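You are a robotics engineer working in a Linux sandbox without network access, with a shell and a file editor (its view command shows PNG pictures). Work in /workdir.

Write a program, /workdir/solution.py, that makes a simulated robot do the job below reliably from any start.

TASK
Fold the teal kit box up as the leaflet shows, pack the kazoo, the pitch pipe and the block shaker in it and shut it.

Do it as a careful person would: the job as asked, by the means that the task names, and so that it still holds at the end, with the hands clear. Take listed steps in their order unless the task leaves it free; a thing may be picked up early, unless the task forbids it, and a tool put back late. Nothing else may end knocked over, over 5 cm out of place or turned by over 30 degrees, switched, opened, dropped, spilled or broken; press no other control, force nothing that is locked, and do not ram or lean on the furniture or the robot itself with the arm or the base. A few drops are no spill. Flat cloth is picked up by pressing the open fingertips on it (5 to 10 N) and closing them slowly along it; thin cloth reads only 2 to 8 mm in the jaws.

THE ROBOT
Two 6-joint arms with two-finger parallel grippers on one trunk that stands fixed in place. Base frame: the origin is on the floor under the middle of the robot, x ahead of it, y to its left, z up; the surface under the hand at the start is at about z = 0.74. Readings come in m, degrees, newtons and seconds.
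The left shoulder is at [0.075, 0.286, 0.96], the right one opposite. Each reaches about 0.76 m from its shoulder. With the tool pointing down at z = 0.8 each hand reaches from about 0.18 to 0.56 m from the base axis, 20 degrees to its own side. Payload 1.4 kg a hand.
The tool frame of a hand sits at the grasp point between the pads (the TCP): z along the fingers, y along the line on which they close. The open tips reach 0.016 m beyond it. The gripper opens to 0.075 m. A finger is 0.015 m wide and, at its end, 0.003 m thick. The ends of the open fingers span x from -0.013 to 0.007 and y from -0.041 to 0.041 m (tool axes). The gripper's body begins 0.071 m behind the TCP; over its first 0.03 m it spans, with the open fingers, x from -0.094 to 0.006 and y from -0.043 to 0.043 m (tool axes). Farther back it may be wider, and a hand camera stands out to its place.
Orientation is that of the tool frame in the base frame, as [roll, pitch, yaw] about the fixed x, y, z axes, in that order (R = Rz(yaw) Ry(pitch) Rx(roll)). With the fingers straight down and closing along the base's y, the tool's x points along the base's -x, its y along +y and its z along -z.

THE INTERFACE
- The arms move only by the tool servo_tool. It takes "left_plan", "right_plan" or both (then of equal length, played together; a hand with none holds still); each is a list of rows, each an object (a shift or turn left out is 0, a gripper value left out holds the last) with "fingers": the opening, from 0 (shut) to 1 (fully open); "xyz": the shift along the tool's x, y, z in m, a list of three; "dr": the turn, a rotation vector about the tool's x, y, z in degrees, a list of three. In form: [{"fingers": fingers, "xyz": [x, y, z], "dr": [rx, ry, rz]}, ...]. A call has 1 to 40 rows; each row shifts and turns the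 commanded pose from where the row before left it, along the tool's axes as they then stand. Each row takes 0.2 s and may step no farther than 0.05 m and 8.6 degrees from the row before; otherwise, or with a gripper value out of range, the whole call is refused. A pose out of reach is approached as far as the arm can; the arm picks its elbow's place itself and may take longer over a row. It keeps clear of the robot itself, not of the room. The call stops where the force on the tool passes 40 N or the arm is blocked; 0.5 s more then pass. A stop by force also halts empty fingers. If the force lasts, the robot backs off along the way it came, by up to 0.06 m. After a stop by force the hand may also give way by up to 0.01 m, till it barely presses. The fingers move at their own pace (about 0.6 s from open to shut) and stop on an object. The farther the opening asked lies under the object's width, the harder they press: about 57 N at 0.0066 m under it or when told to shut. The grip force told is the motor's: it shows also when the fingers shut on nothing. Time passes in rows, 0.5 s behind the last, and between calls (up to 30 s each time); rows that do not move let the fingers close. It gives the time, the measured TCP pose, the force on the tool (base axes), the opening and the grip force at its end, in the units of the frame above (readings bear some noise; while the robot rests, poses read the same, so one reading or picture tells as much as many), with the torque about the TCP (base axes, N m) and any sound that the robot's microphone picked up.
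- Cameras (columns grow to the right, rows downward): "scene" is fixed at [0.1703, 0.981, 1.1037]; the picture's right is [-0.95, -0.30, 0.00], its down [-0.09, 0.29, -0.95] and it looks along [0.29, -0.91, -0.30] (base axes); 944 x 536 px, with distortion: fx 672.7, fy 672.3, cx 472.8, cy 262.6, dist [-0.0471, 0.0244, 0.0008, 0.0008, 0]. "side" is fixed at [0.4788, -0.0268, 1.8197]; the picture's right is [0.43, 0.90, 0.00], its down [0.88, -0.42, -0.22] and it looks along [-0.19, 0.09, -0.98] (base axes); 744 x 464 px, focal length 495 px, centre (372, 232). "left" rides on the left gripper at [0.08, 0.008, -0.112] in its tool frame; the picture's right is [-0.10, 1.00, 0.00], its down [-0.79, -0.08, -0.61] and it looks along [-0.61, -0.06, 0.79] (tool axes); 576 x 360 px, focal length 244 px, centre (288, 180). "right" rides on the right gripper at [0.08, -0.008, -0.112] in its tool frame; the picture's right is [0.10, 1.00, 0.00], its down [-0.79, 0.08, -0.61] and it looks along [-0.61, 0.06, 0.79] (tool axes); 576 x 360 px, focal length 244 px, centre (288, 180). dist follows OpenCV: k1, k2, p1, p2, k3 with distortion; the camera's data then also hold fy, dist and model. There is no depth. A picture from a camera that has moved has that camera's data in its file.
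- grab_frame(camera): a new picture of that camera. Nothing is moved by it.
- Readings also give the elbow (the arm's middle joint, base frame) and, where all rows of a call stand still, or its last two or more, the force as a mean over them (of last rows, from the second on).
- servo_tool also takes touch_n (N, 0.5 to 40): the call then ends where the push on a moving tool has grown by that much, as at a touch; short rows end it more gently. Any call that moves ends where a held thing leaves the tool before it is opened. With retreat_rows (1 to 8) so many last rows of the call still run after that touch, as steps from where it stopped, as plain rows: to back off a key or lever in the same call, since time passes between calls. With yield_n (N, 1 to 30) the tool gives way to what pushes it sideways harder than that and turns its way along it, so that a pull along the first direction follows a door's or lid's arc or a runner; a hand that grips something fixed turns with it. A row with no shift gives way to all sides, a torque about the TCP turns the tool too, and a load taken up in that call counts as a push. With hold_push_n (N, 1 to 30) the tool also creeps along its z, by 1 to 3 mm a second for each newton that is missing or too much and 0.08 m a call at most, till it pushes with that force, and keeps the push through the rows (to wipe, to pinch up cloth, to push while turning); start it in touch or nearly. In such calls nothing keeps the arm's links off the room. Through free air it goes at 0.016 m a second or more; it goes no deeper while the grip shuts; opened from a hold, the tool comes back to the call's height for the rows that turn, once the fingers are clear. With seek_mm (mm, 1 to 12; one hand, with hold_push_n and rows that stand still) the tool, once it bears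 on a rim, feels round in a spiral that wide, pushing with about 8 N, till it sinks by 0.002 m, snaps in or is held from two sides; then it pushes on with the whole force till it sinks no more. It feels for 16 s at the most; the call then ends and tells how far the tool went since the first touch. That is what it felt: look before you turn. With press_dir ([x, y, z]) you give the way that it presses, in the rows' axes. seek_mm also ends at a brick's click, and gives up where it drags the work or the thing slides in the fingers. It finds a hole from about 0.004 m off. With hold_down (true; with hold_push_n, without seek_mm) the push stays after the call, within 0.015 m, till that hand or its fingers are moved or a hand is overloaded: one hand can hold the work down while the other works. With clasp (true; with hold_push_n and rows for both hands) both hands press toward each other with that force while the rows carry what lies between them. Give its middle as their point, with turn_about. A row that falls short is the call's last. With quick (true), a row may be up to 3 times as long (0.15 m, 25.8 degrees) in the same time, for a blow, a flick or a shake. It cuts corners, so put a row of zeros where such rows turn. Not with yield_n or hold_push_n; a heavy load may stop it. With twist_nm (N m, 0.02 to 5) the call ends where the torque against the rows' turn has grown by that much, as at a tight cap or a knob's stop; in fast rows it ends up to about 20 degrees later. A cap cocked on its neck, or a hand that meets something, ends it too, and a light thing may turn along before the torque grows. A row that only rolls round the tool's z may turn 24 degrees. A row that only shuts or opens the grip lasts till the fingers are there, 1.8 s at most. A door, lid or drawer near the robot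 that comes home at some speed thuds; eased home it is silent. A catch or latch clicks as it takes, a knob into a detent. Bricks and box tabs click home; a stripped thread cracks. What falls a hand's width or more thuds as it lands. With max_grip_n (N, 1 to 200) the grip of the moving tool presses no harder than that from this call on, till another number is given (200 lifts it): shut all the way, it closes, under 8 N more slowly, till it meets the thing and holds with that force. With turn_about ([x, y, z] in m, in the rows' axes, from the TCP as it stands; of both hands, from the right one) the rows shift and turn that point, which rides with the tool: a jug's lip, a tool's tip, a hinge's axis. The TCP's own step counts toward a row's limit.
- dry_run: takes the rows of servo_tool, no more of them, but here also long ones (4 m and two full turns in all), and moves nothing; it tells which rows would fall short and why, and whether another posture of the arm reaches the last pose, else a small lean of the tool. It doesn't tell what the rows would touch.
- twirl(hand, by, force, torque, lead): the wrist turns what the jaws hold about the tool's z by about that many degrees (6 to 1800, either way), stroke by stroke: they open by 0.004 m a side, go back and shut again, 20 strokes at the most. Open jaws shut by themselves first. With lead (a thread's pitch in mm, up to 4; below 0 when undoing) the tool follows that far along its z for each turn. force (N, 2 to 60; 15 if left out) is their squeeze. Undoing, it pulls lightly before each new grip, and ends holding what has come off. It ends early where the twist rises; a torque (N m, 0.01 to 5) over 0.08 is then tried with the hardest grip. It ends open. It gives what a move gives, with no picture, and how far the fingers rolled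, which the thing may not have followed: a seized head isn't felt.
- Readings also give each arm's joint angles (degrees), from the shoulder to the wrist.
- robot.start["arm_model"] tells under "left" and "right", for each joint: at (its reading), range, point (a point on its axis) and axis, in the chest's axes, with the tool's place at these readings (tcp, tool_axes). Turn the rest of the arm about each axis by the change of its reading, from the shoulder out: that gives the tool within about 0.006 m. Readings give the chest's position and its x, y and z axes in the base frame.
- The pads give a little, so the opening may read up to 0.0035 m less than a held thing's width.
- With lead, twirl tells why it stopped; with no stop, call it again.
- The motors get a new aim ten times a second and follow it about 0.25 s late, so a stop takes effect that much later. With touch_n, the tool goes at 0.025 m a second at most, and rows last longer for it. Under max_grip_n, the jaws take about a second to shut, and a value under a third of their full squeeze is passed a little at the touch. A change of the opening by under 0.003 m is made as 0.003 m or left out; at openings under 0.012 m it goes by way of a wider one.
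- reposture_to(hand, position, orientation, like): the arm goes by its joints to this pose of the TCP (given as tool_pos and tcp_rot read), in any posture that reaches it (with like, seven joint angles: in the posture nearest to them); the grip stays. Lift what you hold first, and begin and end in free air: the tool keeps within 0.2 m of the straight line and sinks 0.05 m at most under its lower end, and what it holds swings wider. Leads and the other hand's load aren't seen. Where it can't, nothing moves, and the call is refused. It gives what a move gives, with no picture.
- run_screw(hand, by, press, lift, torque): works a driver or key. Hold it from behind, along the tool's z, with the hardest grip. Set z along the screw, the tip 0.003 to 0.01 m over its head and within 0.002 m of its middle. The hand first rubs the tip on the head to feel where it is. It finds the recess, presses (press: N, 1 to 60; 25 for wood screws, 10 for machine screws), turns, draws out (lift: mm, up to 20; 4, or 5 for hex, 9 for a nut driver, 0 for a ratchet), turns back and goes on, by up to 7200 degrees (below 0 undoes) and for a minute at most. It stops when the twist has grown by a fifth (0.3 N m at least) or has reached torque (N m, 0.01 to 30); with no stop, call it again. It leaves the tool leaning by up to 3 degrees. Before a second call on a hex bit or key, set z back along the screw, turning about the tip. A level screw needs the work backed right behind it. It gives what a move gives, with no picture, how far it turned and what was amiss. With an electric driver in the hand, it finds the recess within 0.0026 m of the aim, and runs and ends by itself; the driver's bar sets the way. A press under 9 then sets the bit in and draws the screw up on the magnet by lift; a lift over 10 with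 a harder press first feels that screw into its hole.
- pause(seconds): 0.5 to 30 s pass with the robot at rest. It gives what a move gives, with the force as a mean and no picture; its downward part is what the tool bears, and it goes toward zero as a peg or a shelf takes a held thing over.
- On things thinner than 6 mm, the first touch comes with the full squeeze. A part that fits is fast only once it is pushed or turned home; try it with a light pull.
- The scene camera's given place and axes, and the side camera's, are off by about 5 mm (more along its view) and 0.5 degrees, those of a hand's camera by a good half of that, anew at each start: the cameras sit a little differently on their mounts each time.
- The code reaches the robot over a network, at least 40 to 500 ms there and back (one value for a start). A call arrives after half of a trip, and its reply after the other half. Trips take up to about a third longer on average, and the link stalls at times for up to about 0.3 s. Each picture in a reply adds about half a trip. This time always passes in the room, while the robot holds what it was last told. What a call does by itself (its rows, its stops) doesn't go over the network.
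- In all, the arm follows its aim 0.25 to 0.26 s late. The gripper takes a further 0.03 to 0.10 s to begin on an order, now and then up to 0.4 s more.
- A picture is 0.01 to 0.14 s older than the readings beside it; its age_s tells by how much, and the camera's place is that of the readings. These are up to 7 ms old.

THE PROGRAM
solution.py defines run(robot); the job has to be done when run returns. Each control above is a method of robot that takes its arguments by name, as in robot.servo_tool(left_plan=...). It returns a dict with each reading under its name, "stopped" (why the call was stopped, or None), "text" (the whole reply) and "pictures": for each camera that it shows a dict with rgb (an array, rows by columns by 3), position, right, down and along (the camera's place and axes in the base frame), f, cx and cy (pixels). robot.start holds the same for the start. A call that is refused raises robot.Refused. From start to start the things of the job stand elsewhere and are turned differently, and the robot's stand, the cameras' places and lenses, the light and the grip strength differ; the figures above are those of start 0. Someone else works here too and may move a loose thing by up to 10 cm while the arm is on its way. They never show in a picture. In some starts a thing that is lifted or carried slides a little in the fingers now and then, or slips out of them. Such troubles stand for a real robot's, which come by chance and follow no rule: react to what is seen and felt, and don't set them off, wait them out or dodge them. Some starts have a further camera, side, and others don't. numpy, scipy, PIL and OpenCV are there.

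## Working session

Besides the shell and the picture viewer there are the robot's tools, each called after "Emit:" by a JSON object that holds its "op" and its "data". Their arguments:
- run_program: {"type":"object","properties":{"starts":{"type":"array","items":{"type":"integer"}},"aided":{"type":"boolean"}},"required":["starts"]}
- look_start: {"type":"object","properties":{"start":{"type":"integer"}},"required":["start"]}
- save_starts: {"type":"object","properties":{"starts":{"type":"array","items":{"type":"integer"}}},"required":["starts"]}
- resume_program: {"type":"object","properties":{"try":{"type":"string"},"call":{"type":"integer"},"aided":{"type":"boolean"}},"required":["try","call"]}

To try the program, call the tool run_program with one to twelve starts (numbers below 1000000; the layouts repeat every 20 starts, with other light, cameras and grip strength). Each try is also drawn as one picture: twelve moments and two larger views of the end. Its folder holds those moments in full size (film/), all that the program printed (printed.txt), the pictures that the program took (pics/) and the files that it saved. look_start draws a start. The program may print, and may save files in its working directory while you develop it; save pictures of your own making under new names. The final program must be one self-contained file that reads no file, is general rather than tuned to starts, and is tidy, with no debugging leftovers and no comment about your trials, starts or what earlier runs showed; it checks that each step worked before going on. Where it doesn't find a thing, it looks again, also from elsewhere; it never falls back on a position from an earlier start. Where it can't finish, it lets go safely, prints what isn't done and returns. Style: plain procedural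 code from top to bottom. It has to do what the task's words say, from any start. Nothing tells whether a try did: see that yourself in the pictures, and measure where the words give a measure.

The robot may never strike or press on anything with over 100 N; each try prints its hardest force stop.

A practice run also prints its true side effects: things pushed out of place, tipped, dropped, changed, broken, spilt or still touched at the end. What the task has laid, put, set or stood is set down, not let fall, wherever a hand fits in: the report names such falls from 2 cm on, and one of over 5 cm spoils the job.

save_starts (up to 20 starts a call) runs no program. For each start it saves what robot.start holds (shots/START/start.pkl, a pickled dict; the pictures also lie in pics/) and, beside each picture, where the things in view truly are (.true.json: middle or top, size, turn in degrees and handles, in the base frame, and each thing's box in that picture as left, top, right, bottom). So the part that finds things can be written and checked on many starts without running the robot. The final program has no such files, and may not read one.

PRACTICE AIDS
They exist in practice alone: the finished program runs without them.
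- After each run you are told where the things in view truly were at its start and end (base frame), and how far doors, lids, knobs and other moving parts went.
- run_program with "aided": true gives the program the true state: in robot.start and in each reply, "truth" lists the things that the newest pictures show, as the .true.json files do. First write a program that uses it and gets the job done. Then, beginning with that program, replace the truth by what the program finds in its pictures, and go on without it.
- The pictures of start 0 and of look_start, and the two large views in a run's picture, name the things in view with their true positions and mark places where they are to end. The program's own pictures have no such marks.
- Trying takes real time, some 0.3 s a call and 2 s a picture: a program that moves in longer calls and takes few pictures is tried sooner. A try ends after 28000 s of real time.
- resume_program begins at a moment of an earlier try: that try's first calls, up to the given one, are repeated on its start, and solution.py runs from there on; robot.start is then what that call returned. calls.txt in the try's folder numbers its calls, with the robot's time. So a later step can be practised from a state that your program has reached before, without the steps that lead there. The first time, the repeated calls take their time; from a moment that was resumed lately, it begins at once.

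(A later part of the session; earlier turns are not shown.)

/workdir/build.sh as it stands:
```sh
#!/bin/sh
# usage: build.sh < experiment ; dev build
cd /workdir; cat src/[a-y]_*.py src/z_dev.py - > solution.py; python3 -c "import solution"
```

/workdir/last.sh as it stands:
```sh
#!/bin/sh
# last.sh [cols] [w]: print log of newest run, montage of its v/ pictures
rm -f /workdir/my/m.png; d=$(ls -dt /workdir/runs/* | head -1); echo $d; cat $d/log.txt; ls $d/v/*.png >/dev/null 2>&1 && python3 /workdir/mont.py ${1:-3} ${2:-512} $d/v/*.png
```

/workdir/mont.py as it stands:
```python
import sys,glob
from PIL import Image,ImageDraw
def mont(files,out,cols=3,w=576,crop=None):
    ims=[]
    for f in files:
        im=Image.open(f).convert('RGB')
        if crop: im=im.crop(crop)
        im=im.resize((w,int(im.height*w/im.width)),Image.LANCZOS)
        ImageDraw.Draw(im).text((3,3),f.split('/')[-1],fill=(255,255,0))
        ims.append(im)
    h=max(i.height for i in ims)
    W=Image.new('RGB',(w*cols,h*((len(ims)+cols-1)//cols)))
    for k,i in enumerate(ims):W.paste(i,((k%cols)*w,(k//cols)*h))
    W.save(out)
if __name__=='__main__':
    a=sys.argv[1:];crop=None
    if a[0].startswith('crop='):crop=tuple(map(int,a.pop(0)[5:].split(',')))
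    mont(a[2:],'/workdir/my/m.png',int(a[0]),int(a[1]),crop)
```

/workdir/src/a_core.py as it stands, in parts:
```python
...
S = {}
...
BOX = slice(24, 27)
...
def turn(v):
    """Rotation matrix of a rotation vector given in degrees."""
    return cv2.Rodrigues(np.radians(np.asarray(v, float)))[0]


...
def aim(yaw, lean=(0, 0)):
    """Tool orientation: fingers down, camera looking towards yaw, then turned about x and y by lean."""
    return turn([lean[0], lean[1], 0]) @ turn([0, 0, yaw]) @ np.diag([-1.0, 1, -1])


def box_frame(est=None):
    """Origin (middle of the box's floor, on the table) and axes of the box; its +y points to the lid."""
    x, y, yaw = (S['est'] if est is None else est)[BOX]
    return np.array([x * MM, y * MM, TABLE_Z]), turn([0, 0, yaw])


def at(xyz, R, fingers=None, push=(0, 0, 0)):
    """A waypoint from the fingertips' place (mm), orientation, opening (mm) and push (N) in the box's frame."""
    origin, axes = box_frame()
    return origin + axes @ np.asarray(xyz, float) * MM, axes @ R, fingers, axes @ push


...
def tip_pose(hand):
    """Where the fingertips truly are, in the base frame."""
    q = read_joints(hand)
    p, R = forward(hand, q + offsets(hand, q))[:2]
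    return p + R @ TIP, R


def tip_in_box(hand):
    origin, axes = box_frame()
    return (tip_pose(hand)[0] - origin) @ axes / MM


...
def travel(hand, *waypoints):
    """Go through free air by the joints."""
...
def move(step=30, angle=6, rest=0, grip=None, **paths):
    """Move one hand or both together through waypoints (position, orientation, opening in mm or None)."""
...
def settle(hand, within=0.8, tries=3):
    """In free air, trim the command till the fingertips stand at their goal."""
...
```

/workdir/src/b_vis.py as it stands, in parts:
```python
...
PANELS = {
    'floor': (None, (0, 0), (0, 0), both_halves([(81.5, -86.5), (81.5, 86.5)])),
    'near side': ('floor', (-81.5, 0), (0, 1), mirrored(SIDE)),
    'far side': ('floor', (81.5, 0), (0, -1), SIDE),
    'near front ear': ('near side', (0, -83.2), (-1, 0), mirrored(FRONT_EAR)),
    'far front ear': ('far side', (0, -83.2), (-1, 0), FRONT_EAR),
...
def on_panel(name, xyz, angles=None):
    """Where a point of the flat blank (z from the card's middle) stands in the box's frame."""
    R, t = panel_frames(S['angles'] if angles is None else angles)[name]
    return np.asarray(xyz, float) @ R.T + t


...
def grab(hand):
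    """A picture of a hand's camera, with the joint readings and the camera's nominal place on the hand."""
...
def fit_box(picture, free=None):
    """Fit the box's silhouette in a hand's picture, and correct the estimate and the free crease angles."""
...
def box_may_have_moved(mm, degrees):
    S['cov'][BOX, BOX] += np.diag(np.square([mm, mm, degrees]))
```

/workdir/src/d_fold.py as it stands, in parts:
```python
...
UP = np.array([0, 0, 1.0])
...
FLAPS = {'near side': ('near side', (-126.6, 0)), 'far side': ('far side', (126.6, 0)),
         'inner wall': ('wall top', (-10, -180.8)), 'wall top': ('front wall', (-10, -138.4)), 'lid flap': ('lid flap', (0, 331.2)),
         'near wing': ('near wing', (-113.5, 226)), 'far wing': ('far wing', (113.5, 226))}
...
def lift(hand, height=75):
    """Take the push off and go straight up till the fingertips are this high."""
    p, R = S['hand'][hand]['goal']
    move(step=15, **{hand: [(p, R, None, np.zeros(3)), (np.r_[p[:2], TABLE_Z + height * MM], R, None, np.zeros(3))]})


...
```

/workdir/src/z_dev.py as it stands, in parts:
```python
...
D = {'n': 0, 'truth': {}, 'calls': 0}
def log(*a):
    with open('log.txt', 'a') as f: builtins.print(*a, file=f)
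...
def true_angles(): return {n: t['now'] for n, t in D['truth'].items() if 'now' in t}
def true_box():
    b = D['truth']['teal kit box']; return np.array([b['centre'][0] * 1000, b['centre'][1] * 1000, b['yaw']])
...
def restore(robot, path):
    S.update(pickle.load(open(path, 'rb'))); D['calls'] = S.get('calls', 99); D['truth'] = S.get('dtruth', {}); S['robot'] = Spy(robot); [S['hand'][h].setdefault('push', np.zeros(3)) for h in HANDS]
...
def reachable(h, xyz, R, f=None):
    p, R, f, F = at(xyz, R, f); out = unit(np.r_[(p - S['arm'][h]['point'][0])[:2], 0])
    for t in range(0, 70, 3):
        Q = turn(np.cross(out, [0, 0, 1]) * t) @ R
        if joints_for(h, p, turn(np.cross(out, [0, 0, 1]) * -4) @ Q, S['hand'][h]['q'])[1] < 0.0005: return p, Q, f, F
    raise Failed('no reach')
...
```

View /workdir/my/m.png

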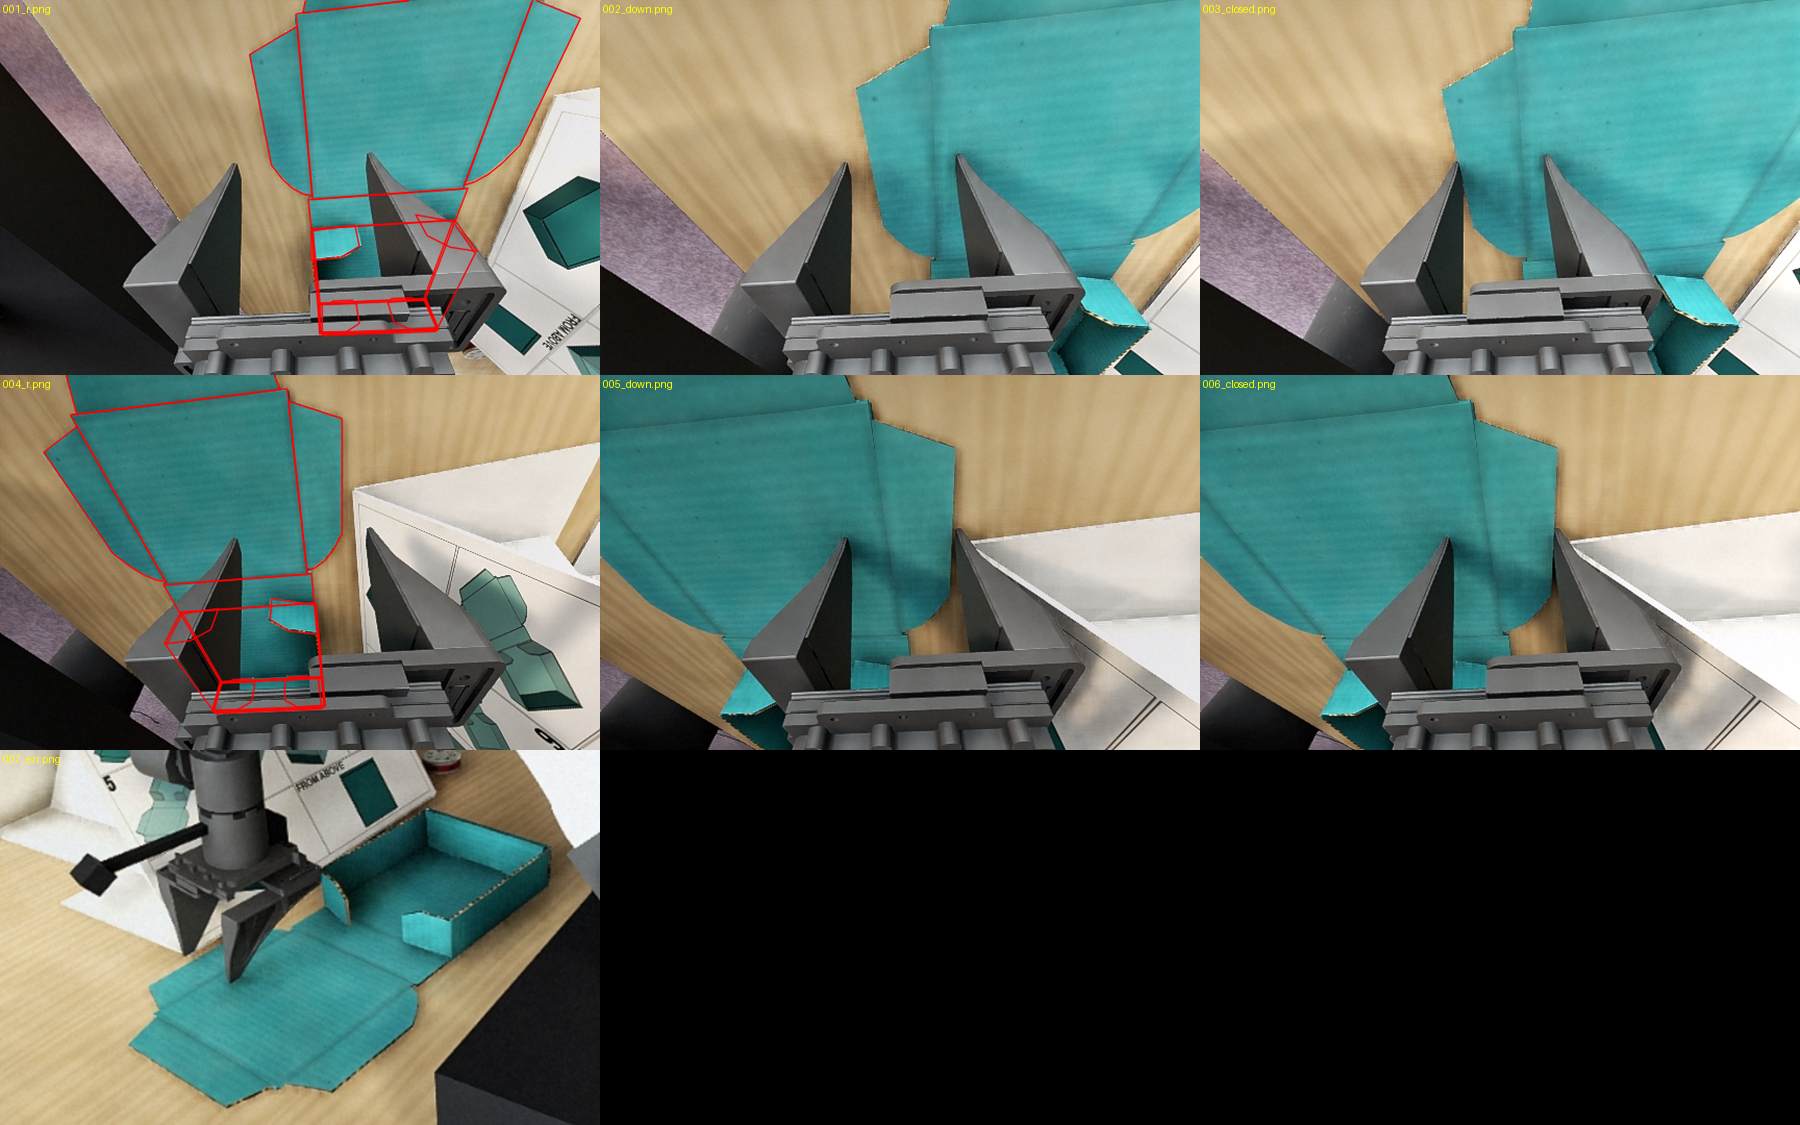

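```bash
cd /workdir && cat > exp.py <<'E'
def trial(hand, name, yaw, N, r0, G, inside=18, up=6, shift=0):
    crease, middle = FLAPS[name]
    axis = np.array([*PANELS[crease][2], 0.0]); inward = np.cross(axis, UP)
    tip = np.array([*middle, 2.0]); tip += inward * ((np.array([*PANELS[crease][1], 0]) - tip) @ inward + inside)
    span = (tip - on_panel(name, (*middle, -1.5), {})) @ inward; wide = span + 7
    def pose(rolled, gap, z=0, push=N, order=None):
        Q = turn(axis * rolled)
        return at(tip + z * UP - Q @ inward * gap / 2, Q @ aim(yaw), gap if order is None else order, (0, 0, -push))
    def st():
        y = box_frame()[1].T @ tip_pose(hand)[1][:, 1]; y *= np.sign(y @ inward); r = -np.degrees(np.arcsin(y[2]))
        return f"r{r:.1f} z{tip_in_box(hand)[2]:.1f} g{S['reply'][hand + '_finger_gap'] * 1000:.1f}/{S['reply'][hand + '_grasp_force']:.0f} F{S['reply'][hand + '_force'][2]:.0f} A{true_angles()[name]:.1f}"
    move(step=15, grip=200, **{hand: [pose(r0, wide, 25, 0), pose(r0, wide, 5, 0)]}); settle(hand)
    move(step=4, **{hand: [pose(r0, wide, 0, 0), pose(r0, wide)]}); out = [st()]
    move(grip=G, rest=4, **{hand: [pose(r0, span, order=span - 9)]}); out.append(st())
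    move(angle=2, **{hand: [pose(up, span, order=span - 9)]}); out.append(st())
    move(step=15, **{hand: [pose(up, wide + 3), pose(up, wide + 3), pose(0, wide, 0, 0), pose(0, wide, 30, 0)]})
    log(f'{name} N{N} r{r0} G{G}:', ' | '.join(out), '->', true_angles()[name], true_box())
    if true_angles()[name] > 0.4:
        e = at(np.array([*middle, 25]) + inward * 8, aim(yaw), 0)
        move(step=15, grip=200, **{hand: [e]})
        move(step=8, **{hand: [at(np.array([*middle, 0]) + inward * 8, aim(yaw), 0, (0, 0, -8))]}); move(step=15, **{hand: [e]})
def exp(robot):
    restore(robot, '/workdir/runs/033_start13/st_seated.pkl'); D['focus'] = 0.2; S['angles'].update(true_angles())
    travel('left', reachable('left', (0, 200, 150), aim(0), 75)); c = grab('left'); box_may_have_moved(4, 1); log(fit_box(c), S['fit'][2:], S['est'][BOX])
    for name, yaw in (('near wing', -90), ('lid flap', 0)):
        x, y = FLAPS[name][1]
        travel('left', at((x * 0.7, y - (30 if not x else 0), 80), aim(yaw), 75))
        c = grab('left'); box_may_have_moved(4, 1); log(fit_box(c), S['fit'][2:], S['est'][BOX])
        for N in (10, 22):
            for r0 in (-2, -5, -8):
                for G in (2, 5):
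                    trial('left', name, yaw, N, r0, G)
        lift('left')
E
./build.sh < exp.py
```

```text
(no output)
```

Emit:
{"op": "resume_program", "data": {"try": "033_start13", "call": 264, "aided": true}}

```text
start 13: the program ran to its end; ended at 718 s after 40 calls; force stops 1, the hardest at 40 N; side effects: none; picture: runs/035_start13/film.png
truly, at the start (base frame, m): teal kit box middle [0.365, 0.103, 0.741], turned -3.0 degrees; kazoo middle [0.323, -0.196, 0.753], turned 91.0 degrees; teal kit box inside top [0.365, 0.104, 0.743], turned -3.0 degrees; pitch pipe middle [0.555, -0.205, 0.749], turned 166.0 degrees; block shaker middle [0.412, -0.341, 0.755], turned -123.0 degrees; teal kit box left side middle [0.261, 0.108, 0.741], turned to 0.0 degrees (shut 90.0, open 0.0); teal kit box front wall middle [0.359, -0.007, 0.741], turned to -0.0 degrees (shut 90.0, open 0.0); teal kit box left front ear middle [0.255, -0.003, 0.741], turned to -0.0 degrees (shut 90.0, open 0.0); teal kit box wall top middle [0.357, -0.032, 0.741], turned to -0.0 degrees (shut 90.0, open 0.0); teal kit box inner wall middle [0.356, -0.058, 0.741], turned to 0.0 degrees (shut 90.0, open 0.0); teal kit box back wall middle [0.371, 0.212, 0.741], turned to -0.0 degrees (shut 90.0, open 0.0); teal kit box right side middle [0.469, 0.097, 0.741], turned to 0.0 degrees (shut 90.0, open 0.0); teal kit box left back ear middle [0.267, 0.217, 0.741], turned to 0.0 degrees (shut 90.0, open 0.0); teal kit box right front ear middle [0.462, -0.015, 0.741], turned to -0.0 degrees (shut 90.0, open 0.0); teal kit box right back ear middle [0.475, 0.205, 0.741], turned to 0.0 degrees (shut 90.0, open 0.0); leaflet middle [0.61, 0.089, 0.873], turned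 -91.0 degrees
truly, at the end (base frame, m): teal kit box middle [0.372, 0.097, 0.742], turned -7.0 degrees; kazoo middle [0.323, -0.196, 0.753], turned 91.0 degrees; teal kit box inside top [0.372, 0.099, 0.743], turned -7.0 degrees; pitch pipe middle [0.555, -0.205, 0.749], turned 166.0 degrees; block shaker middle [0.412, -0.341, 0.755], turned -123.0 degrees; teal kit box left lid wing middle [0.304, 0.323, 0.742], turned to -0.2 degrees (shut 90.0, open 0.0); teal kit box lid middle [0.397, 0.309, 0.742], turned to -0.0 degrees (shut 90.0, open 0.0); teal kit box left back ear middle [0.326, 0.19, 0.765], turned to 82.9 degrees (shut 90.0, open 0.0); teal kit box lid flap middle [0.409, 0.408, 0.742], turned to 0.1 degrees (shut 90.0, open 0.0); teal kit box back wall middle [0.385, 0.206, 0.742], turned to 0.0 degrees (shut 90.0, open 0.0); teal kit box right lid wing middle [0.491, 0.301, 0.742], turned to 0.0 degrees (shut 90.0, open 0.0); teal kit box right back ear middle [0.44, 0.181, 0.764], turned to 70.8 degrees (shut 90.0, open 0.0); teal kit box left side middle [0.29, 0.107, 0.764], turned to 88.7 degrees (shut 90.0, open 0.0); yellow patch lead middle [0.345, -0.557, 0.743]; blue patch lead middle [0.265, -0.557, 0.743]; teal kit box right side middle [0.453, 0.088, 0.764], turned to 88.7 degrees (shut 90.0, open 0.0)
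truly, parts that move: teal kit box left side turns from 90 (shut) to 0 (open) degrees: 0 at the start, 0 to 88.7 on the way, 88.7 at the end; teal kit box front wall turns from 90 (shut) to 0 (open) degrees: -0 at the start, -0 to -0 on the way, -0 at the end; teal kit box left front ear turns from 90 (shut) to 0 (open) degrees: -0 at the start, -0 to -0 on the way, -0 at the end; teal kit box wall top turns from 90 (shut) to 0 (open) degrees: -0 at the start, -0 to -0 on the way, -0 at the end; teal kit box inner wall turns from 90 (shut) to 0 (open) degrees: 0 at the start, 0 to 0 on the way, 0 at the end; teal kit box back wall turns from 90 (shut) to 0 (open) degrees: -0 at the start, -0 to -0 on the way, 0 at the end; teal kit box right side turns from 90 (shut) to 0 (open) degrees: 0 at the start, 0 to 88.7 on the way, 88.7 at the end; teal kit box left back ear turns from 90 (shut) to 0 (open) degrees: 0 at the start, 0 to 82.9 on the way, 82.9 at the end
```

```bash
cd /workdir && ./last.sh 3 600 | sed 's/fS=.*fBE[?]*=[0-9.]* //' 
```

```text
/workdir/runs/035_start13
191 (191, 229, array([-2.9,  1.7,  1.9, -0.4, -0.2,  0.5])) [373.7  89.1  -7.3]
130 (130, 146, array([ 0.1, -1.7,  0.2, -0.2, -0. ,  0.2])) [372.9  90.6  -7.5]
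near wing N10 r-2 G2: r-1.4 z-0.6 g61.8/0 F13 A0.0 | r-1.1 z-0.0 g46.4/10 F13 A0.7 | r6.7 z3.1 g43.8/0 F12 A0.6 -> 0.6 [371.  97.  -6.]
near wing N10 r-2 G5: r-1.4 z-0.6 g61.1/0 F15 A0.6 | r-1.8 z-0.7 g52.5/3 F12 A0.6 | r6.3 z3.2 g49.6/6 F12 A11.0 -> 0.0 [371.  97.  -6.]
near wing N10 r-5 G2: r-4.4 z-0.1 g61.1/0 F18 A0.0 | r-2.9 z-1.1 g52.2/2 F14 A0.0 | r7.3 z3.7 g45.4/0 F9 A0.1 -> 0.1 [371.  98.  -6.]
near wing N10 r-5 G5: r-4.3 z-0.0 g61.1/0 F16 A0.1 | r-3.0 z-0.9 g49.9/3 F14 A0.1 | r7.6 z3.8 g46.1/0 F10 A0.6 -> 0.6 [370.  98.  -6.]
ERR Failed('a move was cut short: stopped in row 4 (left hand): the force on the tool passed its limit at 40 N (the readings are from after the stop); the commanded pose is now the measured one') ["exp:trial('left', name, yaw, N, r0, G)", 'trial:move(step=8, **{hand: [at(np.array([*middle, 0]) + inward * 8, aim(yaw', 'move:play({hand: solve(hand, poses[hand] + poses[hand][-1:] * rest) for han', 'play:send({hand: [step_to(hand, *row) for row in path[first:first + 40]] fo']
[303] end | nS=88.7 FW?=89.4 nFE?=89.6 WT?=81.4 IW?=97.6 | box [372.  97.  -7.] z1 t0 | l [-121.7  221.7   -1.1] g0.0/0 F[ 0.6 -0.4  0.7] | r [ -12.9 -477.4  199.6] g0.0/36 F[0.8 0.5 0.4]
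```

```bash
cd /workdir && cat > exp.py <<'E'
def trial(hand, name, yaw, N, r0, G, inside=18, up=4, shift=0):
    crease, middle = FLAPS[name]
    axis = np.array([*PANELS[crease][2], 0.0]); inward = np.cross(axis, UP)
    tip = np.array([*middle, 2.0]); tip += inward * ((np.array([*PANELS[crease][1], 0]) - tip) @ inward + inside)
    span = (tip - on_panel(name, (*middle, -1.5), {})) @ inward; wide = span + 6
    def pose(rolled, gap, z=0, push=N, order=None):
        Q = turn(axis * rolled)
        return at(tip + z * UP - Q @ inward * gap / 2, Q @ aim(yaw), gap if order is None else order, (0, 0, -push))
    def st():
        y = box_frame()[1].T @ tip_pose(hand)[1][:, 1]; y *= np.sign(y @ inward); r = -np.degrees(np.arcsin(y[2])); g = S['reply'][hand + '_finger_gap'] * 1000
        return f"r{r:.1f} i{(tip_in_box(hand) - tip) @ inward + g / 2:.1f} z{tip_in_box(hand)[2]:.1f} g{g:.1f}/{S['reply'][hand + '_grasp_force']:.0f} F{S['reply'][hand + '_force'][2]:.0f} A{true_angles()[name]:.1f}"
    move(step=15, grip=200, **{hand: [pose(r0, wide, 25, 0), pose(r0, wide, 6, 0)]}); settle(hand)
    move(step=4, **{hand: [pose(r0, wide, 1, 0), pose(r0, wide)]}); out = [st()]
    move(grip=G, rest=4, **{hand: [pose(r0, wide, order=span - 9)]}); out.append(st())
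    move(angle=0.4, **{hand: [pose(-1, span, order=span - 9)]}); out.append(st())
    move(angle=0.6, **{hand: [pose(up, span, order=span - 9)]}); out.append(st())
    move(step=15, **{hand: [pose(up, wide + 3), pose(up, wide + 3), pose(0, wide, 0, 0), pose(0, wide, 30, 0)]})
    log(f'{name} N{N} r{r0} G{G}:', ' | '.join(out), '->', true_angles()[name], true_box())
    if true_angles()[name] > 0.4:
        e = at(np.array([*middle, 25]) + inward * 8, aim(yaw), 0)
        move(step=15, grip=200, rest=3, **{hand: [e]})
        move(step=5, **{hand: [at(np.array([*middle, 3]) + inward * 8, aim(yaw), 0, (0, 0, -6))]}); move(step=15, **{hand: [e]})
def exp(robot):
    restore(robot, '/workdir/runs/033_start13/st_seated.pkl'); D['focus'] = 0.2; S['angles'].update(true_angles())
    travel('left', reachable('left', (0, 200, 150), aim(0), 75)); c = grab('left'); box_may_have_moved(4, 1); log(fit_box(c), S['fit'][2:], S['est'][BOX])
    for name, yaw in (('near wing', -90), ('lid flap', 0)):
        x, y = FLAPS[name][1]
        for N in (14, 22):
            for r0 in (-4, -6):
                travel('left', at((x * 0.7, y - (30 if not x else 0), 80), aim(yaw), 75))
                c = grab('left'); box_may_have_moved(4, 1); fit_box(c)
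                for G in (3, 5, 8):
                    trial('left', name, yaw, N, r0, G)
        lift('left')
E
./build.sh < exp.py
```

```text
(no output)
```

Emit:
{"op": "resume_program", "data": {"try": "033_start13", "call": 264, "aided": true}}

```text
start 13: the program ran to its end; ended at 1160 s after 238 calls; force stops 0; side effects: none; picture: runs/036_start13/film.png
truly, at the start (base frame, m): teal kit box middle [0.365, 0.103, 0.741], turned -3.0 degrees; kazoo middle [0.323, -0.196, 0.753], turned 91.0 degrees; teal kit box inside top [0.365, 0.104, 0.743], turned -3.0 degrees; pitch pipe middle [0.555, -0.205, 0.749], turned 166.0 degrees; block shaker middle [0.412, -0.341, 0.755], turned -123.0 degrees; teal kit box left side middle [0.261, 0.108, 0.741], turned to 0.0 degrees (shut 90.0, open 0.0); teal kit box front wall middle [0.359, -0.007, 0.741], turned to -0.0 degrees (shut 90.0, open 0.0); teal kit box left front ear middle [0.255, -0.003, 0.741], turned to -0.0 degrees (shut 90.0, open 0.0); teal kit box wall top middle [0.357, -0.032, 0.741], turned to -0.0 degrees (shut 90.0, open 0.0); teal kit box inner wall middle [0.356, -0.058, 0.741], turned to 0.0 degrees (shut 90.0, open 0.0); teal kit box back wall middle [0.371, 0.212, 0.741], turned to -0.0 degrees (shut 90.0, open 0.0); teal kit box right side middle [0.469, 0.097, 0.741], turned to 0.0 degrees (shut 90.0, open 0.0); teal kit box left back ear middle [0.267, 0.217, 0.741], turned to 0.0 degrees (shut 90.0, open 0.0); teal kit box right front ear middle [0.462, -0.015, 0.741], turned to -0.0 degrees (shut 90.0, open 0.0); teal kit box right back ear middle [0.475, 0.205, 0.741], turned to 0.0 degrees (shut 90.0, open 0.0); leaflet middle [0.61, 0.089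, 0.873], turned -91.0 degrees
truly, at the end (base frame, m): teal kit box middle [0.361, 0.081, 0.742], turned -7.0 degrees; kazoo middle [0.323, -0.196, 0.753], turned 91.0 degrees; teal kit box inside top [0.361, 0.083, 0.743], turned -7.0 degrees; pitch pipe middle [0.555, -0.205, 0.749], turned 166.0 degrees; block shaker middle [0.412, -0.341, 0.755], turned -123.0 degrees; teal kit box lid flap middle [0.399, 0.392, 0.742], turned to 0.2 degrees (shut 90.0, open 0.0); teal kit box lid middle [0.387, 0.293, 0.741], turned to 0.0 degrees (shut 90.0, open 0.0); teal kit box right lid wing middle [0.481, 0.284, 0.742], turned to 0.1 degrees (shut 90.0, open 0.0); teal kit box left lid wing middle [0.293, 0.307, 0.742], turned to 0.4 degrees (shut 90.0, open 0.0); teal kit box back wall middle [0.374, 0.19, 0.742], turned to -0.0 degrees (shut 90.0, open 0.0); teal kit box right back ear middle [0.43, 0.165, 0.764], turned to 70.8 degrees (shut 90.0, open 0.0); teal kit box left back ear middle [0.315, 0.174, 0.764], turned to 82.8 degrees (shut 90.0, open 0.0); yellow patch lead middle [0.345, -0.557, 0.743]; blue patch lead middle [0.265, -0.557, 0.743]; red patch lead middle [0.425, -0.557, 0.743]; teal kit box right side middle [0.442, 0.071, 0.764], turned to 88.7 degrees (shut 90.0, open 0.0)
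truly, parts that move: teal kit box left side turns from 90 (shut) to 0 (open) degrees: 0 at the start, 0 to 88.7 on the way, 88.7 at the end; teal kit box front wall turns from 90 (shut) to 0 (open) degrees: -0 at the start, -0 to -0 on the way, -0 at the end; teal kit box left front ear turns from 90 (shut) to 0 (open) degrees: -0 at the start, -0 to -0 on the way, -0 at the end; teal kit box wall top turns from 90 (shut) to 0 (open) degrees: -0 at the start, -0 to -0 on the way, -0 at the end; teal kit box inner wall turns from 90 (shut) to 0 (open) degrees: 0 at the start, 0 to 0 on the way, 0 at the end; teal kit box back wall turns from 90 (shut) to 0 (open) degrees: -0 at the start, -0 to -0 on the way, -0 at the end; teal kit box right side turns from 90 (shut) to 0 (open) degrees: 0 at the start, 0 to 88.7 on the way, 88.7 at the end; teal kit box left back ear turns from 90 (shut) to 0 (open) degrees: 0 at the start, 0 to 82.9 on the way, 82.8 at the end
```

```bash
cd /workdir && ./last.sh 3 600 | sed 's/fS=.*fBE[?]*=[0-9.]* //' 
```

```text
/workdir/runs/036_start13
191 (191, 229, array([-2.9,  1.7,  1.9, -0.4, -0.2,  0.5])) [373.7  89.1  -7.3]
near wing N14 r-4 G3: r-3.0 i-5.1 z-1.0 g60.8/0 F23 A0.0 | r-2.6 i-9.9 z-1.5 g55.7/5 F23 A0.0 | r0.0 i-10.4 z-0.0 g44.8/0 F18 A0.9 | r4.9 i-10.6 z2.2 g44.5/0 F15 A0.9 -> 0.9 [371.  98.  -6.]
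near wing N14 r-4 G5: r-3.6 i-1.2 z-0.8 g59.8/0 F20 A-0.1 | r-2.8 i-9.7 z-1.4 g51.2/4 F21 A0.2 | r0.3 i-9.8 z0.0 g46.4/12 F17 A3.9 | r5.2 i-9.6 z2.3 g46.1/10 F18 A10.4 -> 0.2 [370.  98.  -6.]
near wing N14 r-4 G8: r-3.5 i-1.6 z-0.8 g59.5/0 F19 A0.2 | r-2.9 i-10.9 z-1.2 g47.7/11 F20 A0.2 | r0.3 i-10.8 z0.1 g47.4/11 F20 A4.5 | r5.4 i-10.6 z2.3 g47.4/9 F18 A11.4 -> 0.1 [369.  99.  -6.]
near wing N14 r-6 G3: r-5.2 i-3.4 z0.4 g60.5/0 F23 A0.1 | r-3.6 i-19.0 z-1.1 g44.5/0 F22 A0.1 | r1.7 i-18.9 z0.8 g44.5/0 F19 A0.1 | r7.0 i-18.7 z2.6 g44.2/0 F16 A0.1 -> 0.1 [370.  98.  -6.]
near wing N14 r-6 G5: r-5.6 i-0.4 z0.3 g60.2/0 F25 A0.1 | r-4.1 i-15.8 z-1.1 g44.2/0 F24 A0.1 | r1.0 i-15.7 z0.3 g43.8/0 F19 A0.1 | r6.3 i-15.6 z2.4 g43.8/0 F16 A0.1 -> 0.2 [370.  98.  -6.]
near wing N14 r-6 G8: r-5.1 i-4.4 z-0.1 g60.2/0 F25 A0.2 | r-3.5 i-19.5 z-1.4 g44.5/0 F25 A0.0 | r2.0 i-19.4 z0.8 g44.2/0 F19 A0.0 | r6.9 i-19.2 z3.3 g44.2/0 F18 A0.0 -> 0.0 [370.  98.  -7.]
near wing N22 r-4 G3: r-2.4 i-9.4 z-3.9 g60.2/0 F26 A0.0 | r-1.7 i-15.3 z-4.5 g54.4/3 F27 A0.0 | r0.5 i-12.7 z-2.6 g43.8/0 F25 A0.2 | r5.2 i-10.1 z1.5 g43.8/0 F23 A0.2 -> 0.2 [370.  98.  -7.]
near wing N22 r-4 G5: r-2.1 i-10.7 z-4.1 g60.2/0 F27 A0.2 | r-1.6 i-15.6 z-4.4 g55.4/7 F29 A0.2 | r-0.1 i-12.5 z-2.2 g44.5/1 F25 A2.1 | r5.2 i-10.9 z1.8 g43.8/0 F24 A1.3 -> 1.3 [369.  98.  -6.]
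near wing N22 r-4 G8: r-1.8 i-12.2 z-4.3 g60.2/0 F28 A-0.1 | r-1.5 i-16.0 z-4.6 g56.3/8 F28 A0.2 | r0.5 i-13.2 z-2.3 g46.4/6 F25 A3.3 | r5.1 i-10.8 z1.6 g46.1/4 F24 A9.9 -> 0.4 [367.  99.  -6.]
near wing N22 r-6 G3: r-5.0 i-4.9 z-2.7 g60.2/0 F30 A0.4 | r-3.4 i-20.6 z-4.1 g44.2/0 F30 A0.4 | r1.2 i-17.0 z-1.7 g44.2/0 F25 A0.4 | r6.2 i-15.3 z2.1 g44.2/0 F26 A0.4 -> 0.4 [368.  99.  -6.]
near wing N22 r-6 G5: r-4.4 i-8.6 z-3.1 g59.2/0 F30 A0.4 | r-3.1 i-21.5 z-4.1 g46.1/0 F32 A0.4 | r1.7 i-18.6 z-2.0 g46.1/0 F27 A0.4 | r6.2 i-16.4 z2.1 g45.8/0 F27 A0.4 -> 0.4 [368.  99.  -6.]
near wing N22 r-6 G8: r-5.1 i-5.1 z-2.4 g60.2/0 F25 A0.4 | r-3.9 i-18.0 z-3.6 g46.7/0 F27 A0.4 | r0.6 i-14.8 z-1.9 g46.7/0 F26 A0.4 | r5.8 i-12.8 z2.1 g46.7/0 F24 A0.4 -> 0.4 [368.  99.  -6.]
lid flap N14 r-4 G3: r-3.7 i-0.2 z-2.0 g59.8/0 F15 A0.1 | r-2.9 i-7.5 z-2.8 g51.2/3 F16 A0.1 | r-0.3 i-7.3 z-1.0 g45.1/10 F12 A3.6 | r4.4 i-7.2 z0.9 g44.8/8 F12 A9.6 -> 0.1 [366.  96.  -7.]
lid flap N14 r-4 G5: r-3.8 i4.2 z-1.9 g59.5/0 F14 A0.1 | r-2.9 i-3.3 z-3.0 g50.9/4 F16 A0.1 | r-1.1 i-3.4 z-1.5 g47.7/8 F12 A2.2 | r3.8 i-3.0 z0.7 g47.4/6 F13 A8.6 -> 0.0 [366.  96.  -7.]
lid flap N14 r-4 G8: r-2.9 i0.0 z-2.6 g59.8/0 F15 A0.0 | r-2.8 i-5.7 z-2.9 g48.6/7 F15 A0.0 | r-1.1 i-4.2 z-1.6 g48.6/6 F13 A2.6 | r4.1 i-5.4 z0.6 g45.4/5 F13 A8.2 -> 0.2 [365.  96.  -7.]
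lid flap N14 r-6 G3: r-5.1 i1.3 z-1.3 g59.8/0 F16 A0.2 | r-3.2 i-12.7 z-2.9 g44.8/4 F16 A0.2 | r0.6 i-11.8 z-0.6 g43.8/0 F13 A0.2 | r5.6 i-11.4 z1.4 g43.8/0 F11 A0.2 -> 0.2 [364.  92.  -7.]
lid flap N14 r-6 G5: r-5.5 i3.7 z-1.2 g59.2/0 F17 A0.2 | r-3.7 i-10.8 z-2.7 g43.8/0 F15 A0.2 | r-0.0 i-10.5 z-1.2 g43.5/0 F14 A0.2 | r5.4 i-10.3 z1.4 g43.2/0 F12 A0.2 -> 0.2 [363.  88.  -7.]
lid flap N14 r-6 G8: r-5.8 i0.3 z-1.0 g59.8/0 F16 A0.2 | r-3.8 i-13.4 z-2.6 g44.8/0 F16 A0.2 | r0.2 i-12.1 z-0.9 g44.5/0 F14 A0.0 | r5.3 i-11.7 z1.4 g44.5/0 F13 A0.0 -> 0.0 [363.  81.  -7.]
lid flap N22 r-4 G3: r-3.4 i2.0 z-3.1 g59.8/0 F24 A0.0 | r-2.8 i-4.2 z-3.5 g54.1/4 F25 A0.0 | r-1.6 i-1.7 z-2.6 g51.5/7 F21 A1.8 | r3.2 i-1.4 z-0.6 g51.2/5 F21 A8.9 -> 0.2 [363.  82.  -7.]
lid flap N22 r-4 G5: r-3.4 i-0.4 z-2.9 g59.2/0 F24 A0.2 | r-2.7 i-4.7 z-3.4 g54.1/4 F23 A0.2 | r-1.5 i-2.2 z-3.0 g51.8/6 F21 A1.8 | r3.3 i-1.8 z-0.6 g51.5/5 F21 A9.0 -> 0.1 [362.  83.  -7.]
lid flap N22 r-4 G8: r-3.2 i0.9 z-3.1 g58.9/0 F23 A0.1 | r-2.7 i-3.1 z-3.4 g54.4/6 F24 A0.1 | r-1.6 i-0.9 z-3.1 g53.8/11 F21 A2.0 | r3.2 i-0.4 z-0.6 g53.4/9 F21 A9.5 -> 0.1 [362.  84.  -7.]
lid flap N22 r-6 G3: r-4.7 i0.4 z-2.3 g59.5/0 F26 A0.1 | r-3.2 i-10.9 z-3.4 g47.4/3 F23 A0.1 | r-0.8 i-8.6 z-2.5 g45.4/9 F20 A3.0 | r3.9 i-7.7 z-0.6 g45.4/7 F21 A9.4 -> 0.2 [362.  83.  -7.]
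lid flap N22 r-6 G5: r-5.3 i-1.1 z-2.0 g59.2/0 F25 A0.2 | r-3.5 i-15.4 z-3.5 g44.2/1 F24 A0.2 | r0.1 i-12.5 z-2.4 g43.5/0 F21 A0.2 | r5.1 i-12.2 z0.1 g43.5/0 F22 A0.2 -> 0.2 [361.  81.  -7.]
lid flap N22 r-6 G8: r-4.6 i-1.4 z-2.3 g59.2/0 F26 A0.2 | r-3.2 i-13.4 z-3.6 g46.7/2 F26 A0.2 | r-0.2 i-10.2 z-2.3 g46.1/0 F22 A0.2 | r4.7 i-10.0 z0.1 g45.8/0 F21 A0.2 -> 0.2 [361.  81.  -7.]
```

```bash
cd /workdir && python3 - <<'E'
s=open('exp.py').read()
s=s.replace("inside=18, up=4","inside=24, up=4").replace("span - 9","span - 16").replace("wide = span + 6","wide = span + 5")
s=s.replace("move(angle=0.4, **{hand: [pose(-1, span, order=span - 16)]}); out.append(st())\n    ","").replace("angle=0.6","angle=0.8")
s=s.replace("for N in (14, 22):","for N in (12, 18):").replace("for r0 in (-4, -6):","for r0 in (-1, -2, -3, -4.5):").replace("for G in (3, 5, 8):","for G in (9, 16):")
open('exp.py','w').write(s)
E
./build.sh < exp.py
```

```text
(no output)
```

Emit:
{"op": "resume_program", "data": {"try": "033_start13", "call": 264, "aided": true}}

```text
start 13: the program ran to its end; ended at 1306 s after 297 calls; force stops 0; side effects: none; picture: runs/037_start13/film.png
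truly, at the start (base frame, m): teal kit box middle [0.365, 0.103, 0.741], turned -3.0 degrees; kazoo middle [0.323, -0.196, 0.753], turned 91.0 degrees; teal kit box inside top [0.365, 0.104, 0.743], turned -3.0 degrees; pitch pipe middle [0.555, -0.205, 0.749], turned 166.0 degrees; block shaker middle [0.412, -0.341, 0.755], turned -123.0 degrees; teal kit box left side middle [0.261, 0.108, 0.741], turned to 0.0 degrees (shut 90.0, open 0.0); teal kit box front wall middle [0.359, -0.007, 0.741], turned to -0.0 degrees (shut 90.0, open 0.0); teal kit box left front ear middle [0.255, -0.003, 0.741], turned to -0.0 degrees (shut 90.0, open 0.0); teal kit box wall top middle [0.357, -0.032, 0.741], turned to -0.0 degrees (shut 90.0, open 0.0); teal kit box inner wall middle [0.356, -0.058, 0.741], turned to 0.0 degrees (shut 90.0, open 0.0); teal kit box back wall middle [0.371, 0.212, 0.741], turned to -0.0 degrees (shut 90.0, open 0.0); teal kit box right side middle [0.469, 0.097, 0.741], turned to 0.0 degrees (shut 90.0, open 0.0); teal kit box left back ear middle [0.267, 0.217, 0.741], turned to 0.0 degrees (shut 90.0, open 0.0); teal kit box right front ear middle [0.462, -0.015, 0.741], turned to -0.0 degrees (shut 90.0, open 0.0); teal kit box right back ear middle [0.475, 0.205, 0.741], turned to 0.0 degrees (shut 90.0, open 0.0); leaflet middle [0.61, 0.089, 0.873], turned -91.0 degrees
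truly, at the end (base frame, m): teal kit box middle [0.353, 0.092, 0.742], turned -5.0 degrees; kazoo middle [0.323, -0.196, 0.753], turned 91.0 degrees; teal kit box inside top [0.353, 0.094, 0.743], turned -5.0 degrees; pitch pipe middle [0.555, -0.205, 0.749], turned 166.0 degrees; block shaker middle [0.412, -0.341, 0.755], turned -123.0 degrees; teal kit box lid flap middle [0.38, 0.404, 0.742], turned to 0.1 degrees (shut 90.0, open 0.0); teal kit box lid middle [0.371, 0.305, 0.741], turned to 0.0 degrees (shut 90.0, open 0.0); teal kit box right lid wing middle [0.465, 0.299, 0.742], turned to 0.1 degrees (shut 90.0, open 0.0); teal kit box left lid wing middle [0.277, 0.316, 0.742], turned to 0.9 degrees (shut 90.0, open 0.0); teal kit box back wall middle [0.362, 0.201, 0.742], turned to -0.0 degrees (shut 90.0, open 0.0); teal kit box right back ear middle [0.418, 0.178, 0.764], turned to 70.8 degrees (shut 90.0, open 0.0); teal kit box left back ear middle [0.303, 0.183, 0.764], turned to 82.7 degrees (shut 90.0, open 0.0); yellow patch lead middle [0.345, -0.557, 0.743]; blue patch lead middle [0.265, -0.557, 0.743]; red patch lead middle [0.425, -0.557, 0.743]; teal kit box right side middle [0.434, 0.085, 0.764], turned to 88.7 degrees (shut 90.0, open 0.0)
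truly, parts that move: teal kit box left side turns from 90 (shut) to 0 (open) degrees: 0 at the start, 0 to 88.7 on the way, 88.7 at the end; teal kit box front wall turns from 90 (shut) to 0 (open) degrees: -0 at the start, -0 to -0 on the way, -0 at the end; teal kit box left front ear turns from 90 (shut) to 0 (open) degrees: -0 at the start, -0 to -0 on the way, -0 at the end; teal kit box wall top turns from 90 (shut) to 0 (open) degrees: -0 at the start, -0 to -0 on the way, -0 at the end; teal kit box inner wall turns from 90 (shut) to 0 (open) degrees: 0 at the start, 0 to 0 on the way, 0 at the end; teal kit box back wall turns from 90 (shut) to 0 (open) degrees: -0 at the start, -0 to -0 on the way, -0 at the end; teal kit box right side turns from 90 (shut) to 0 (open) degrees: 0 at the start, 0 to 88.7 on the way, 88.7 at the end; teal kit box left back ear turns from 90 (shut) to 0 (open) degrees: 0 at the start, 0 to 82.9 on the way, 82.7 at the end
```

```bash
cd /workdir && ./last.sh 3 600 | sed 's/fS=.*fBE[?]*=[0-9.]* //' 
```

```text
/workdir/runs/037_start13
200 (200, 239, array([-2.8,  1.5,  1.8, -0.4, -0.1,  0.5])) [373.5  89.3  -7.3]
near wing N12 r-1 G9: r-0.4 i-5.3 z-0.0 g64.6/0 F16 A0.0 | r-1.2 i-7.4 z-0.9 g53.8/6 F16 A0.0 | r4.7 i-8.8 z2.1 g46.1/0 F13 A0.7 -> 0.7 [372.  97.  -7.]
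near wing N12 r-1 G16: r-0.7 i-1.6 z-0.4 g65.6/0 F18 A0.7 | r-1.4 i-3.0 z-0.8 g57.0/14 F14 A0.6 | r4.0 i-3.0 z2.2 g56.3/14 F13 A9.4 -> 0.1 [371.  97.  -6.]
near wing N12 r-2 G9: r-1.9 i-0.8 z-1.2 g64.6/0 F18 A0.1 | r-2.2 i-3.5 z-1.2 g56.6/11 F16 A0.2 | r4.2 i-3.2 z1.9 g56.3/9 F14 A10.4 -> 0.0 [371.  98.  -6.]
near wing N12 r-2 G16: r-1.6 i-2.1 z-1.0 g65.0/0 F17 A0.0 | r-2.2 i-3.1 z-1.2 g57.0/14 F16 A0.0 | r4.5 i-3.2 z2.4 g56.6/15 F16 A10.8 -> 0.0 [370.  98.  -6.]
near wing N12 r-3 G9: r-2.4 i-3.2 z-1.2 g64.6/0 F16 A0.0 | r-2.5 i-8.0 z-1.3 g54.7/7 F17 A0.0 | r5.2 i-9.6 z2.8 g51.5/7 F14 A10.4 -> 0.1 [369.  98.  -6.]
near wing N12 r-3 G16: r-2.1 i-5.4 z-1.5 g65.0/0 F19 A0.1 | r-2.4 i-8.9 z-1.5 g55.4/14 F17 A0.0 | r5.3 i-8.6 z2.9 g55.0/15 F15 A12.2 -> 0.0 [367.  99.  -6.]
near wing N12 r-4.5 G9: r-4.4 i0.5 z-0.0 g65.6/0 F19 A0.0 | r-3.1 i-16.7 z-1.3 g45.4/4 F19 A0.0 | r5.6 i-16.8 z2.6 g44.2/0 F13 A0.8 -> 0.8 [366.  99.  -6.]
near wing N12 r-4.5 G16: r-3.7 i-3.6 z-0.6 g65.0/0 F20 A0.8 | r-3.0 i-16.6 z-1.5 g46.7/7 F21 A0.8 | r6.0 i-16.6 z2.8 g46.1/5 F16 A12.6 -> 0.1 [365. 100.  -5.]
near wing N18 r-1 G9: r-0.7 i-2.4 z-0.9 g65.6/0 F24 A0.1 | r-1.5 i-3.8 z-1.3 g57.3/11 F21 A0.1 | r4.1 i-2.9 z1.9 g57.0/9 F20 A9.3 -> 0.3 [365. 100.  -5.]
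near wing N18 r-1 G16: r-0.2 i-6.1 z-0.8 g65.3/0 F25 A0.3 | r-1.5 i-6.6 z-1.1 g53.8/15 F23 A0.3 | r4.6 i-6.2 z1.9 g53.1/13 F20 A9.8 -> 0.3 [364. 101.  -5.]
near wing N18 r-2 G9: r-1.3 i-6.3 z-2.8 g65.6/0 F26 A0.3 | r-2.0 i-7.4 z-2.6 g57.9/6 F24 A0.3 | r4.4 i-6.1 z1.9 g53.8/10 F22 A9.0 -> 0.5 [363. 101.  -5.]
near wing N18 r-2 G16: r-1.6 i-3.7 z-1.6 g65.6/0 F23 A0.5 | r-2.1 i-6.6 z-2.1 g57.0/14 F24 A0.5 | r4.5 i-5.1 z1.8 g56.3/15 F22 A11.4 -> 0.1 [362. 101.  -5.]
near wing N18 r-3 G9: r-1.9 i-6.4 z-2.0 g65.9/0 F25 A0.1 | r-1.8 i-9.2 z-2.2 g63.7/5 F26 A0.1 | r4.0 i-7.1 z1.5 g46.1/0 F21 A0.1 -> 0.1 [361. 102.  -5.]
near wing N18 r-3 G16: r-2.2 i-4.7 z-2.8 g64.3/0 F26 A0.1 | r-2.0 i-10.7 z-2.5 g56.0/13 F26 A0.1 | r4.6 i-7.8 z2.3 g55.4/14 F22 A11.2 -> 0.2 [359. 102.  -5.]
near wing N18 r-4.5 G9: r-3.2 i-6.1 z-2.7 g64.6/0 F27 A0.2 | r-2.3 i-19.1 z-2.5 g50.2/7 F29 A0.2 | r5.4 i-16.0 z2.0 g45.1/0 F25 A0.2 -> 0.2 [358. 103.  -4.]
near wing N18 r-4.5 G16: r-3.5 i-5.5 z-2.8 g64.3/0 F27 A0.2 | r-2.3 i-21.4 z-3.4 g46.4/9 F27 A0.2 | r5.6 i-17.4 z2.2 g44.5/0 F22 A0.9 -> 0.9 [357. 103.  -4.]
lid flap N12 r-1 G9: r-1.3 i1.0 z-2.0 g65.0/0 F16 A0.1 | r-1.9 i0.1 z-2.3 g60.2/6 F14 A0.1 | r2.5 i1.1 z0.6 g59.8/6 F12 A7.4 -> 0.3 [357. 103.  -4.]
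lid flap N12 r-1 G16: r-1.2 i1.2 z-1.9 g64.6/0 F15 A0.3 | r-1.8 i0.3 z-2.3 g59.8/14 F15 A0.3 | r2.9 i-1.8 z0.7 g55.4/15 F14 A7.4 -> 0.2 [357. 102.  -4.]
lid flap N12 r-2 G9: r-2.0 i0.8 z-2.2 g64.6/0 F14 A0.2 | r-2.1 i-1.0 z-2.2 g60.8/6 F15 A0.3 | r3.1 i-2.1 z1.0 g57.9/8 F10 A8.7 -> 0.0 [356. 101.  -4.]
lid flap N12 r-2 G16: r-2.1 i-1.2 z-2.2 g64.6/0 F13 A0.0 | r-2.2 i-2.9 z-2.3 g58.9/13 F15 A0.0 | r3.6 i-5.5 z1.0 g53.8/14 F12 A9.0 -> 0.1 [356. 100.  -4.]
lid flap N12 r-3 G9: r-3.4 i1.5 z-1.7 g64.6/0 F14 A0.1 | r-2.5 i-6.3 z-2.3 g55.0/9 F15 A0.1 | r3.7 i-5.4 z1.2 g54.7/7 F11 A9.6 -> 0.1 [356.  99.  -5.]
lid flap N12 r-3 G16: r-3.1 i0.9 z-1.8 g64.3/0 F15 A0.1 | r-2.4 i-4.2 z-2.5 g56.6/12 F15 A0.1 | r3.9 i-9.8 z1.0 g48.3/7 F9 A9.2 -> 0.1 [355.  94.  -5.]
lid flap N12 r-4.5 G9: r-3.9 i-2.0 z-1.6 g64.6/0 F14 A0.1 | r-2.9 i-11.5 z-2.3 g50.6/10 F14 A0.1 | r3.9 i-10.5 z1.2 g49.9/8 F12 A9.8 -> 0.1 [354.  92.  -5.]
lid flap N12 r-4.5 G16: r-4.0 i-0.7 z-1.4 g64.3/0 F15 A0.1 | r-3.1 i-13.3 z-2.4 g47.0/13 F15 A0.1 | r4.2 i-12.1 z1.2 g46.4/10 F11 A9.7 -> 0.0 [354.  90.  -5.]
lid flap N18 r-1 G9: r-1.5 i1.7 z-2.3 g64.6/0 F20 A0.1 | r-1.9 i1.1 z-2.6 g61.1/11 F21 A0.0 | r1.8 i1.8 z-0.4 g60.8/10 F19 A6.6 -> 0.5 [354.  90.  -5.]
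lid flap N18 r-1 G16: r-1.3 i0.2 z-2.3 g65.0/0 F20 A0.1 | r-2.0 i-0.1 z-2.7 g59.5/14 F19 A0.0 | r2.5 i0.4 z0.5 g59.2/12 F18 A7.8 -> 0.4 [354.  90.  -5.]
lid flap N18 r-2 G9: r-2.1 i0.4 z-2.8 g64.6/0 F21 A0.4 | r-2.3 i-1.0 z-2.8 g60.5/10 F21 A0.4 | r2.3 i-0.3 z0.2 g60.2/8 F19 A8.3 -> 0.2 [353.  91.  -5.]
lid flap N18 r-2 G16: r-2.1 i-1.1 z-2.4 g64.6/0 F20 A0.2 | r-2.2 i-2.4 z-2.6 g60.8/15 F20 A0.2 | r2.7 i-0.6 z0.5 g60.5/12 F17 A8.9 -> 0.1 [353.  92.  -5.]
lid flap N18 r-3 G9: r-2.5 i-0.7 z-2.5 g64.6/0 F21 A0.1 | r-2.5 i-4.6 z-2.8 g60.2/6 F20 A0.1 | r3.4 i-3.3 z0.8 g58.2/12 F18 A10.1 -> 0.0 [353.  93.  -5.]
lid flap N18 r-3 G16: r-2.7 i1.5 z-2.5 g65.0/0 F20 A-0.0 | r-2.4 i-1.9 z-2.7 g61.4/13 F21 A0.1 | r2.4 i0.3 z0.3 g61.1/14 F18 A8.5 -> 0.3 [353.  93.  -5.]
lid flap N18 r-4.5 G9: r-3.4 i-1.3 z-2.4 g64.3/0 F23 A0.3 | r-2.7 i-9.4 z-2.9 g55.0/10 F21 A0.2 | r3.7 i-6.8 z1.1 g54.7/8 F18 A10.3 -> 0.1 [353.  95.  -5.]
lid flap N18 r-4.5 G16: r-4.1 i-0.5 z-2.0 g63.7/0 F22 A-0.0 | r-2.8 i-11.0 z-2.8 g52.2/14 F21 A0.1 | r3.7 i-8.7 z1.0 g51.8/15 F17 A9.8 -> 0.1 [353.  92.  -5.]
```

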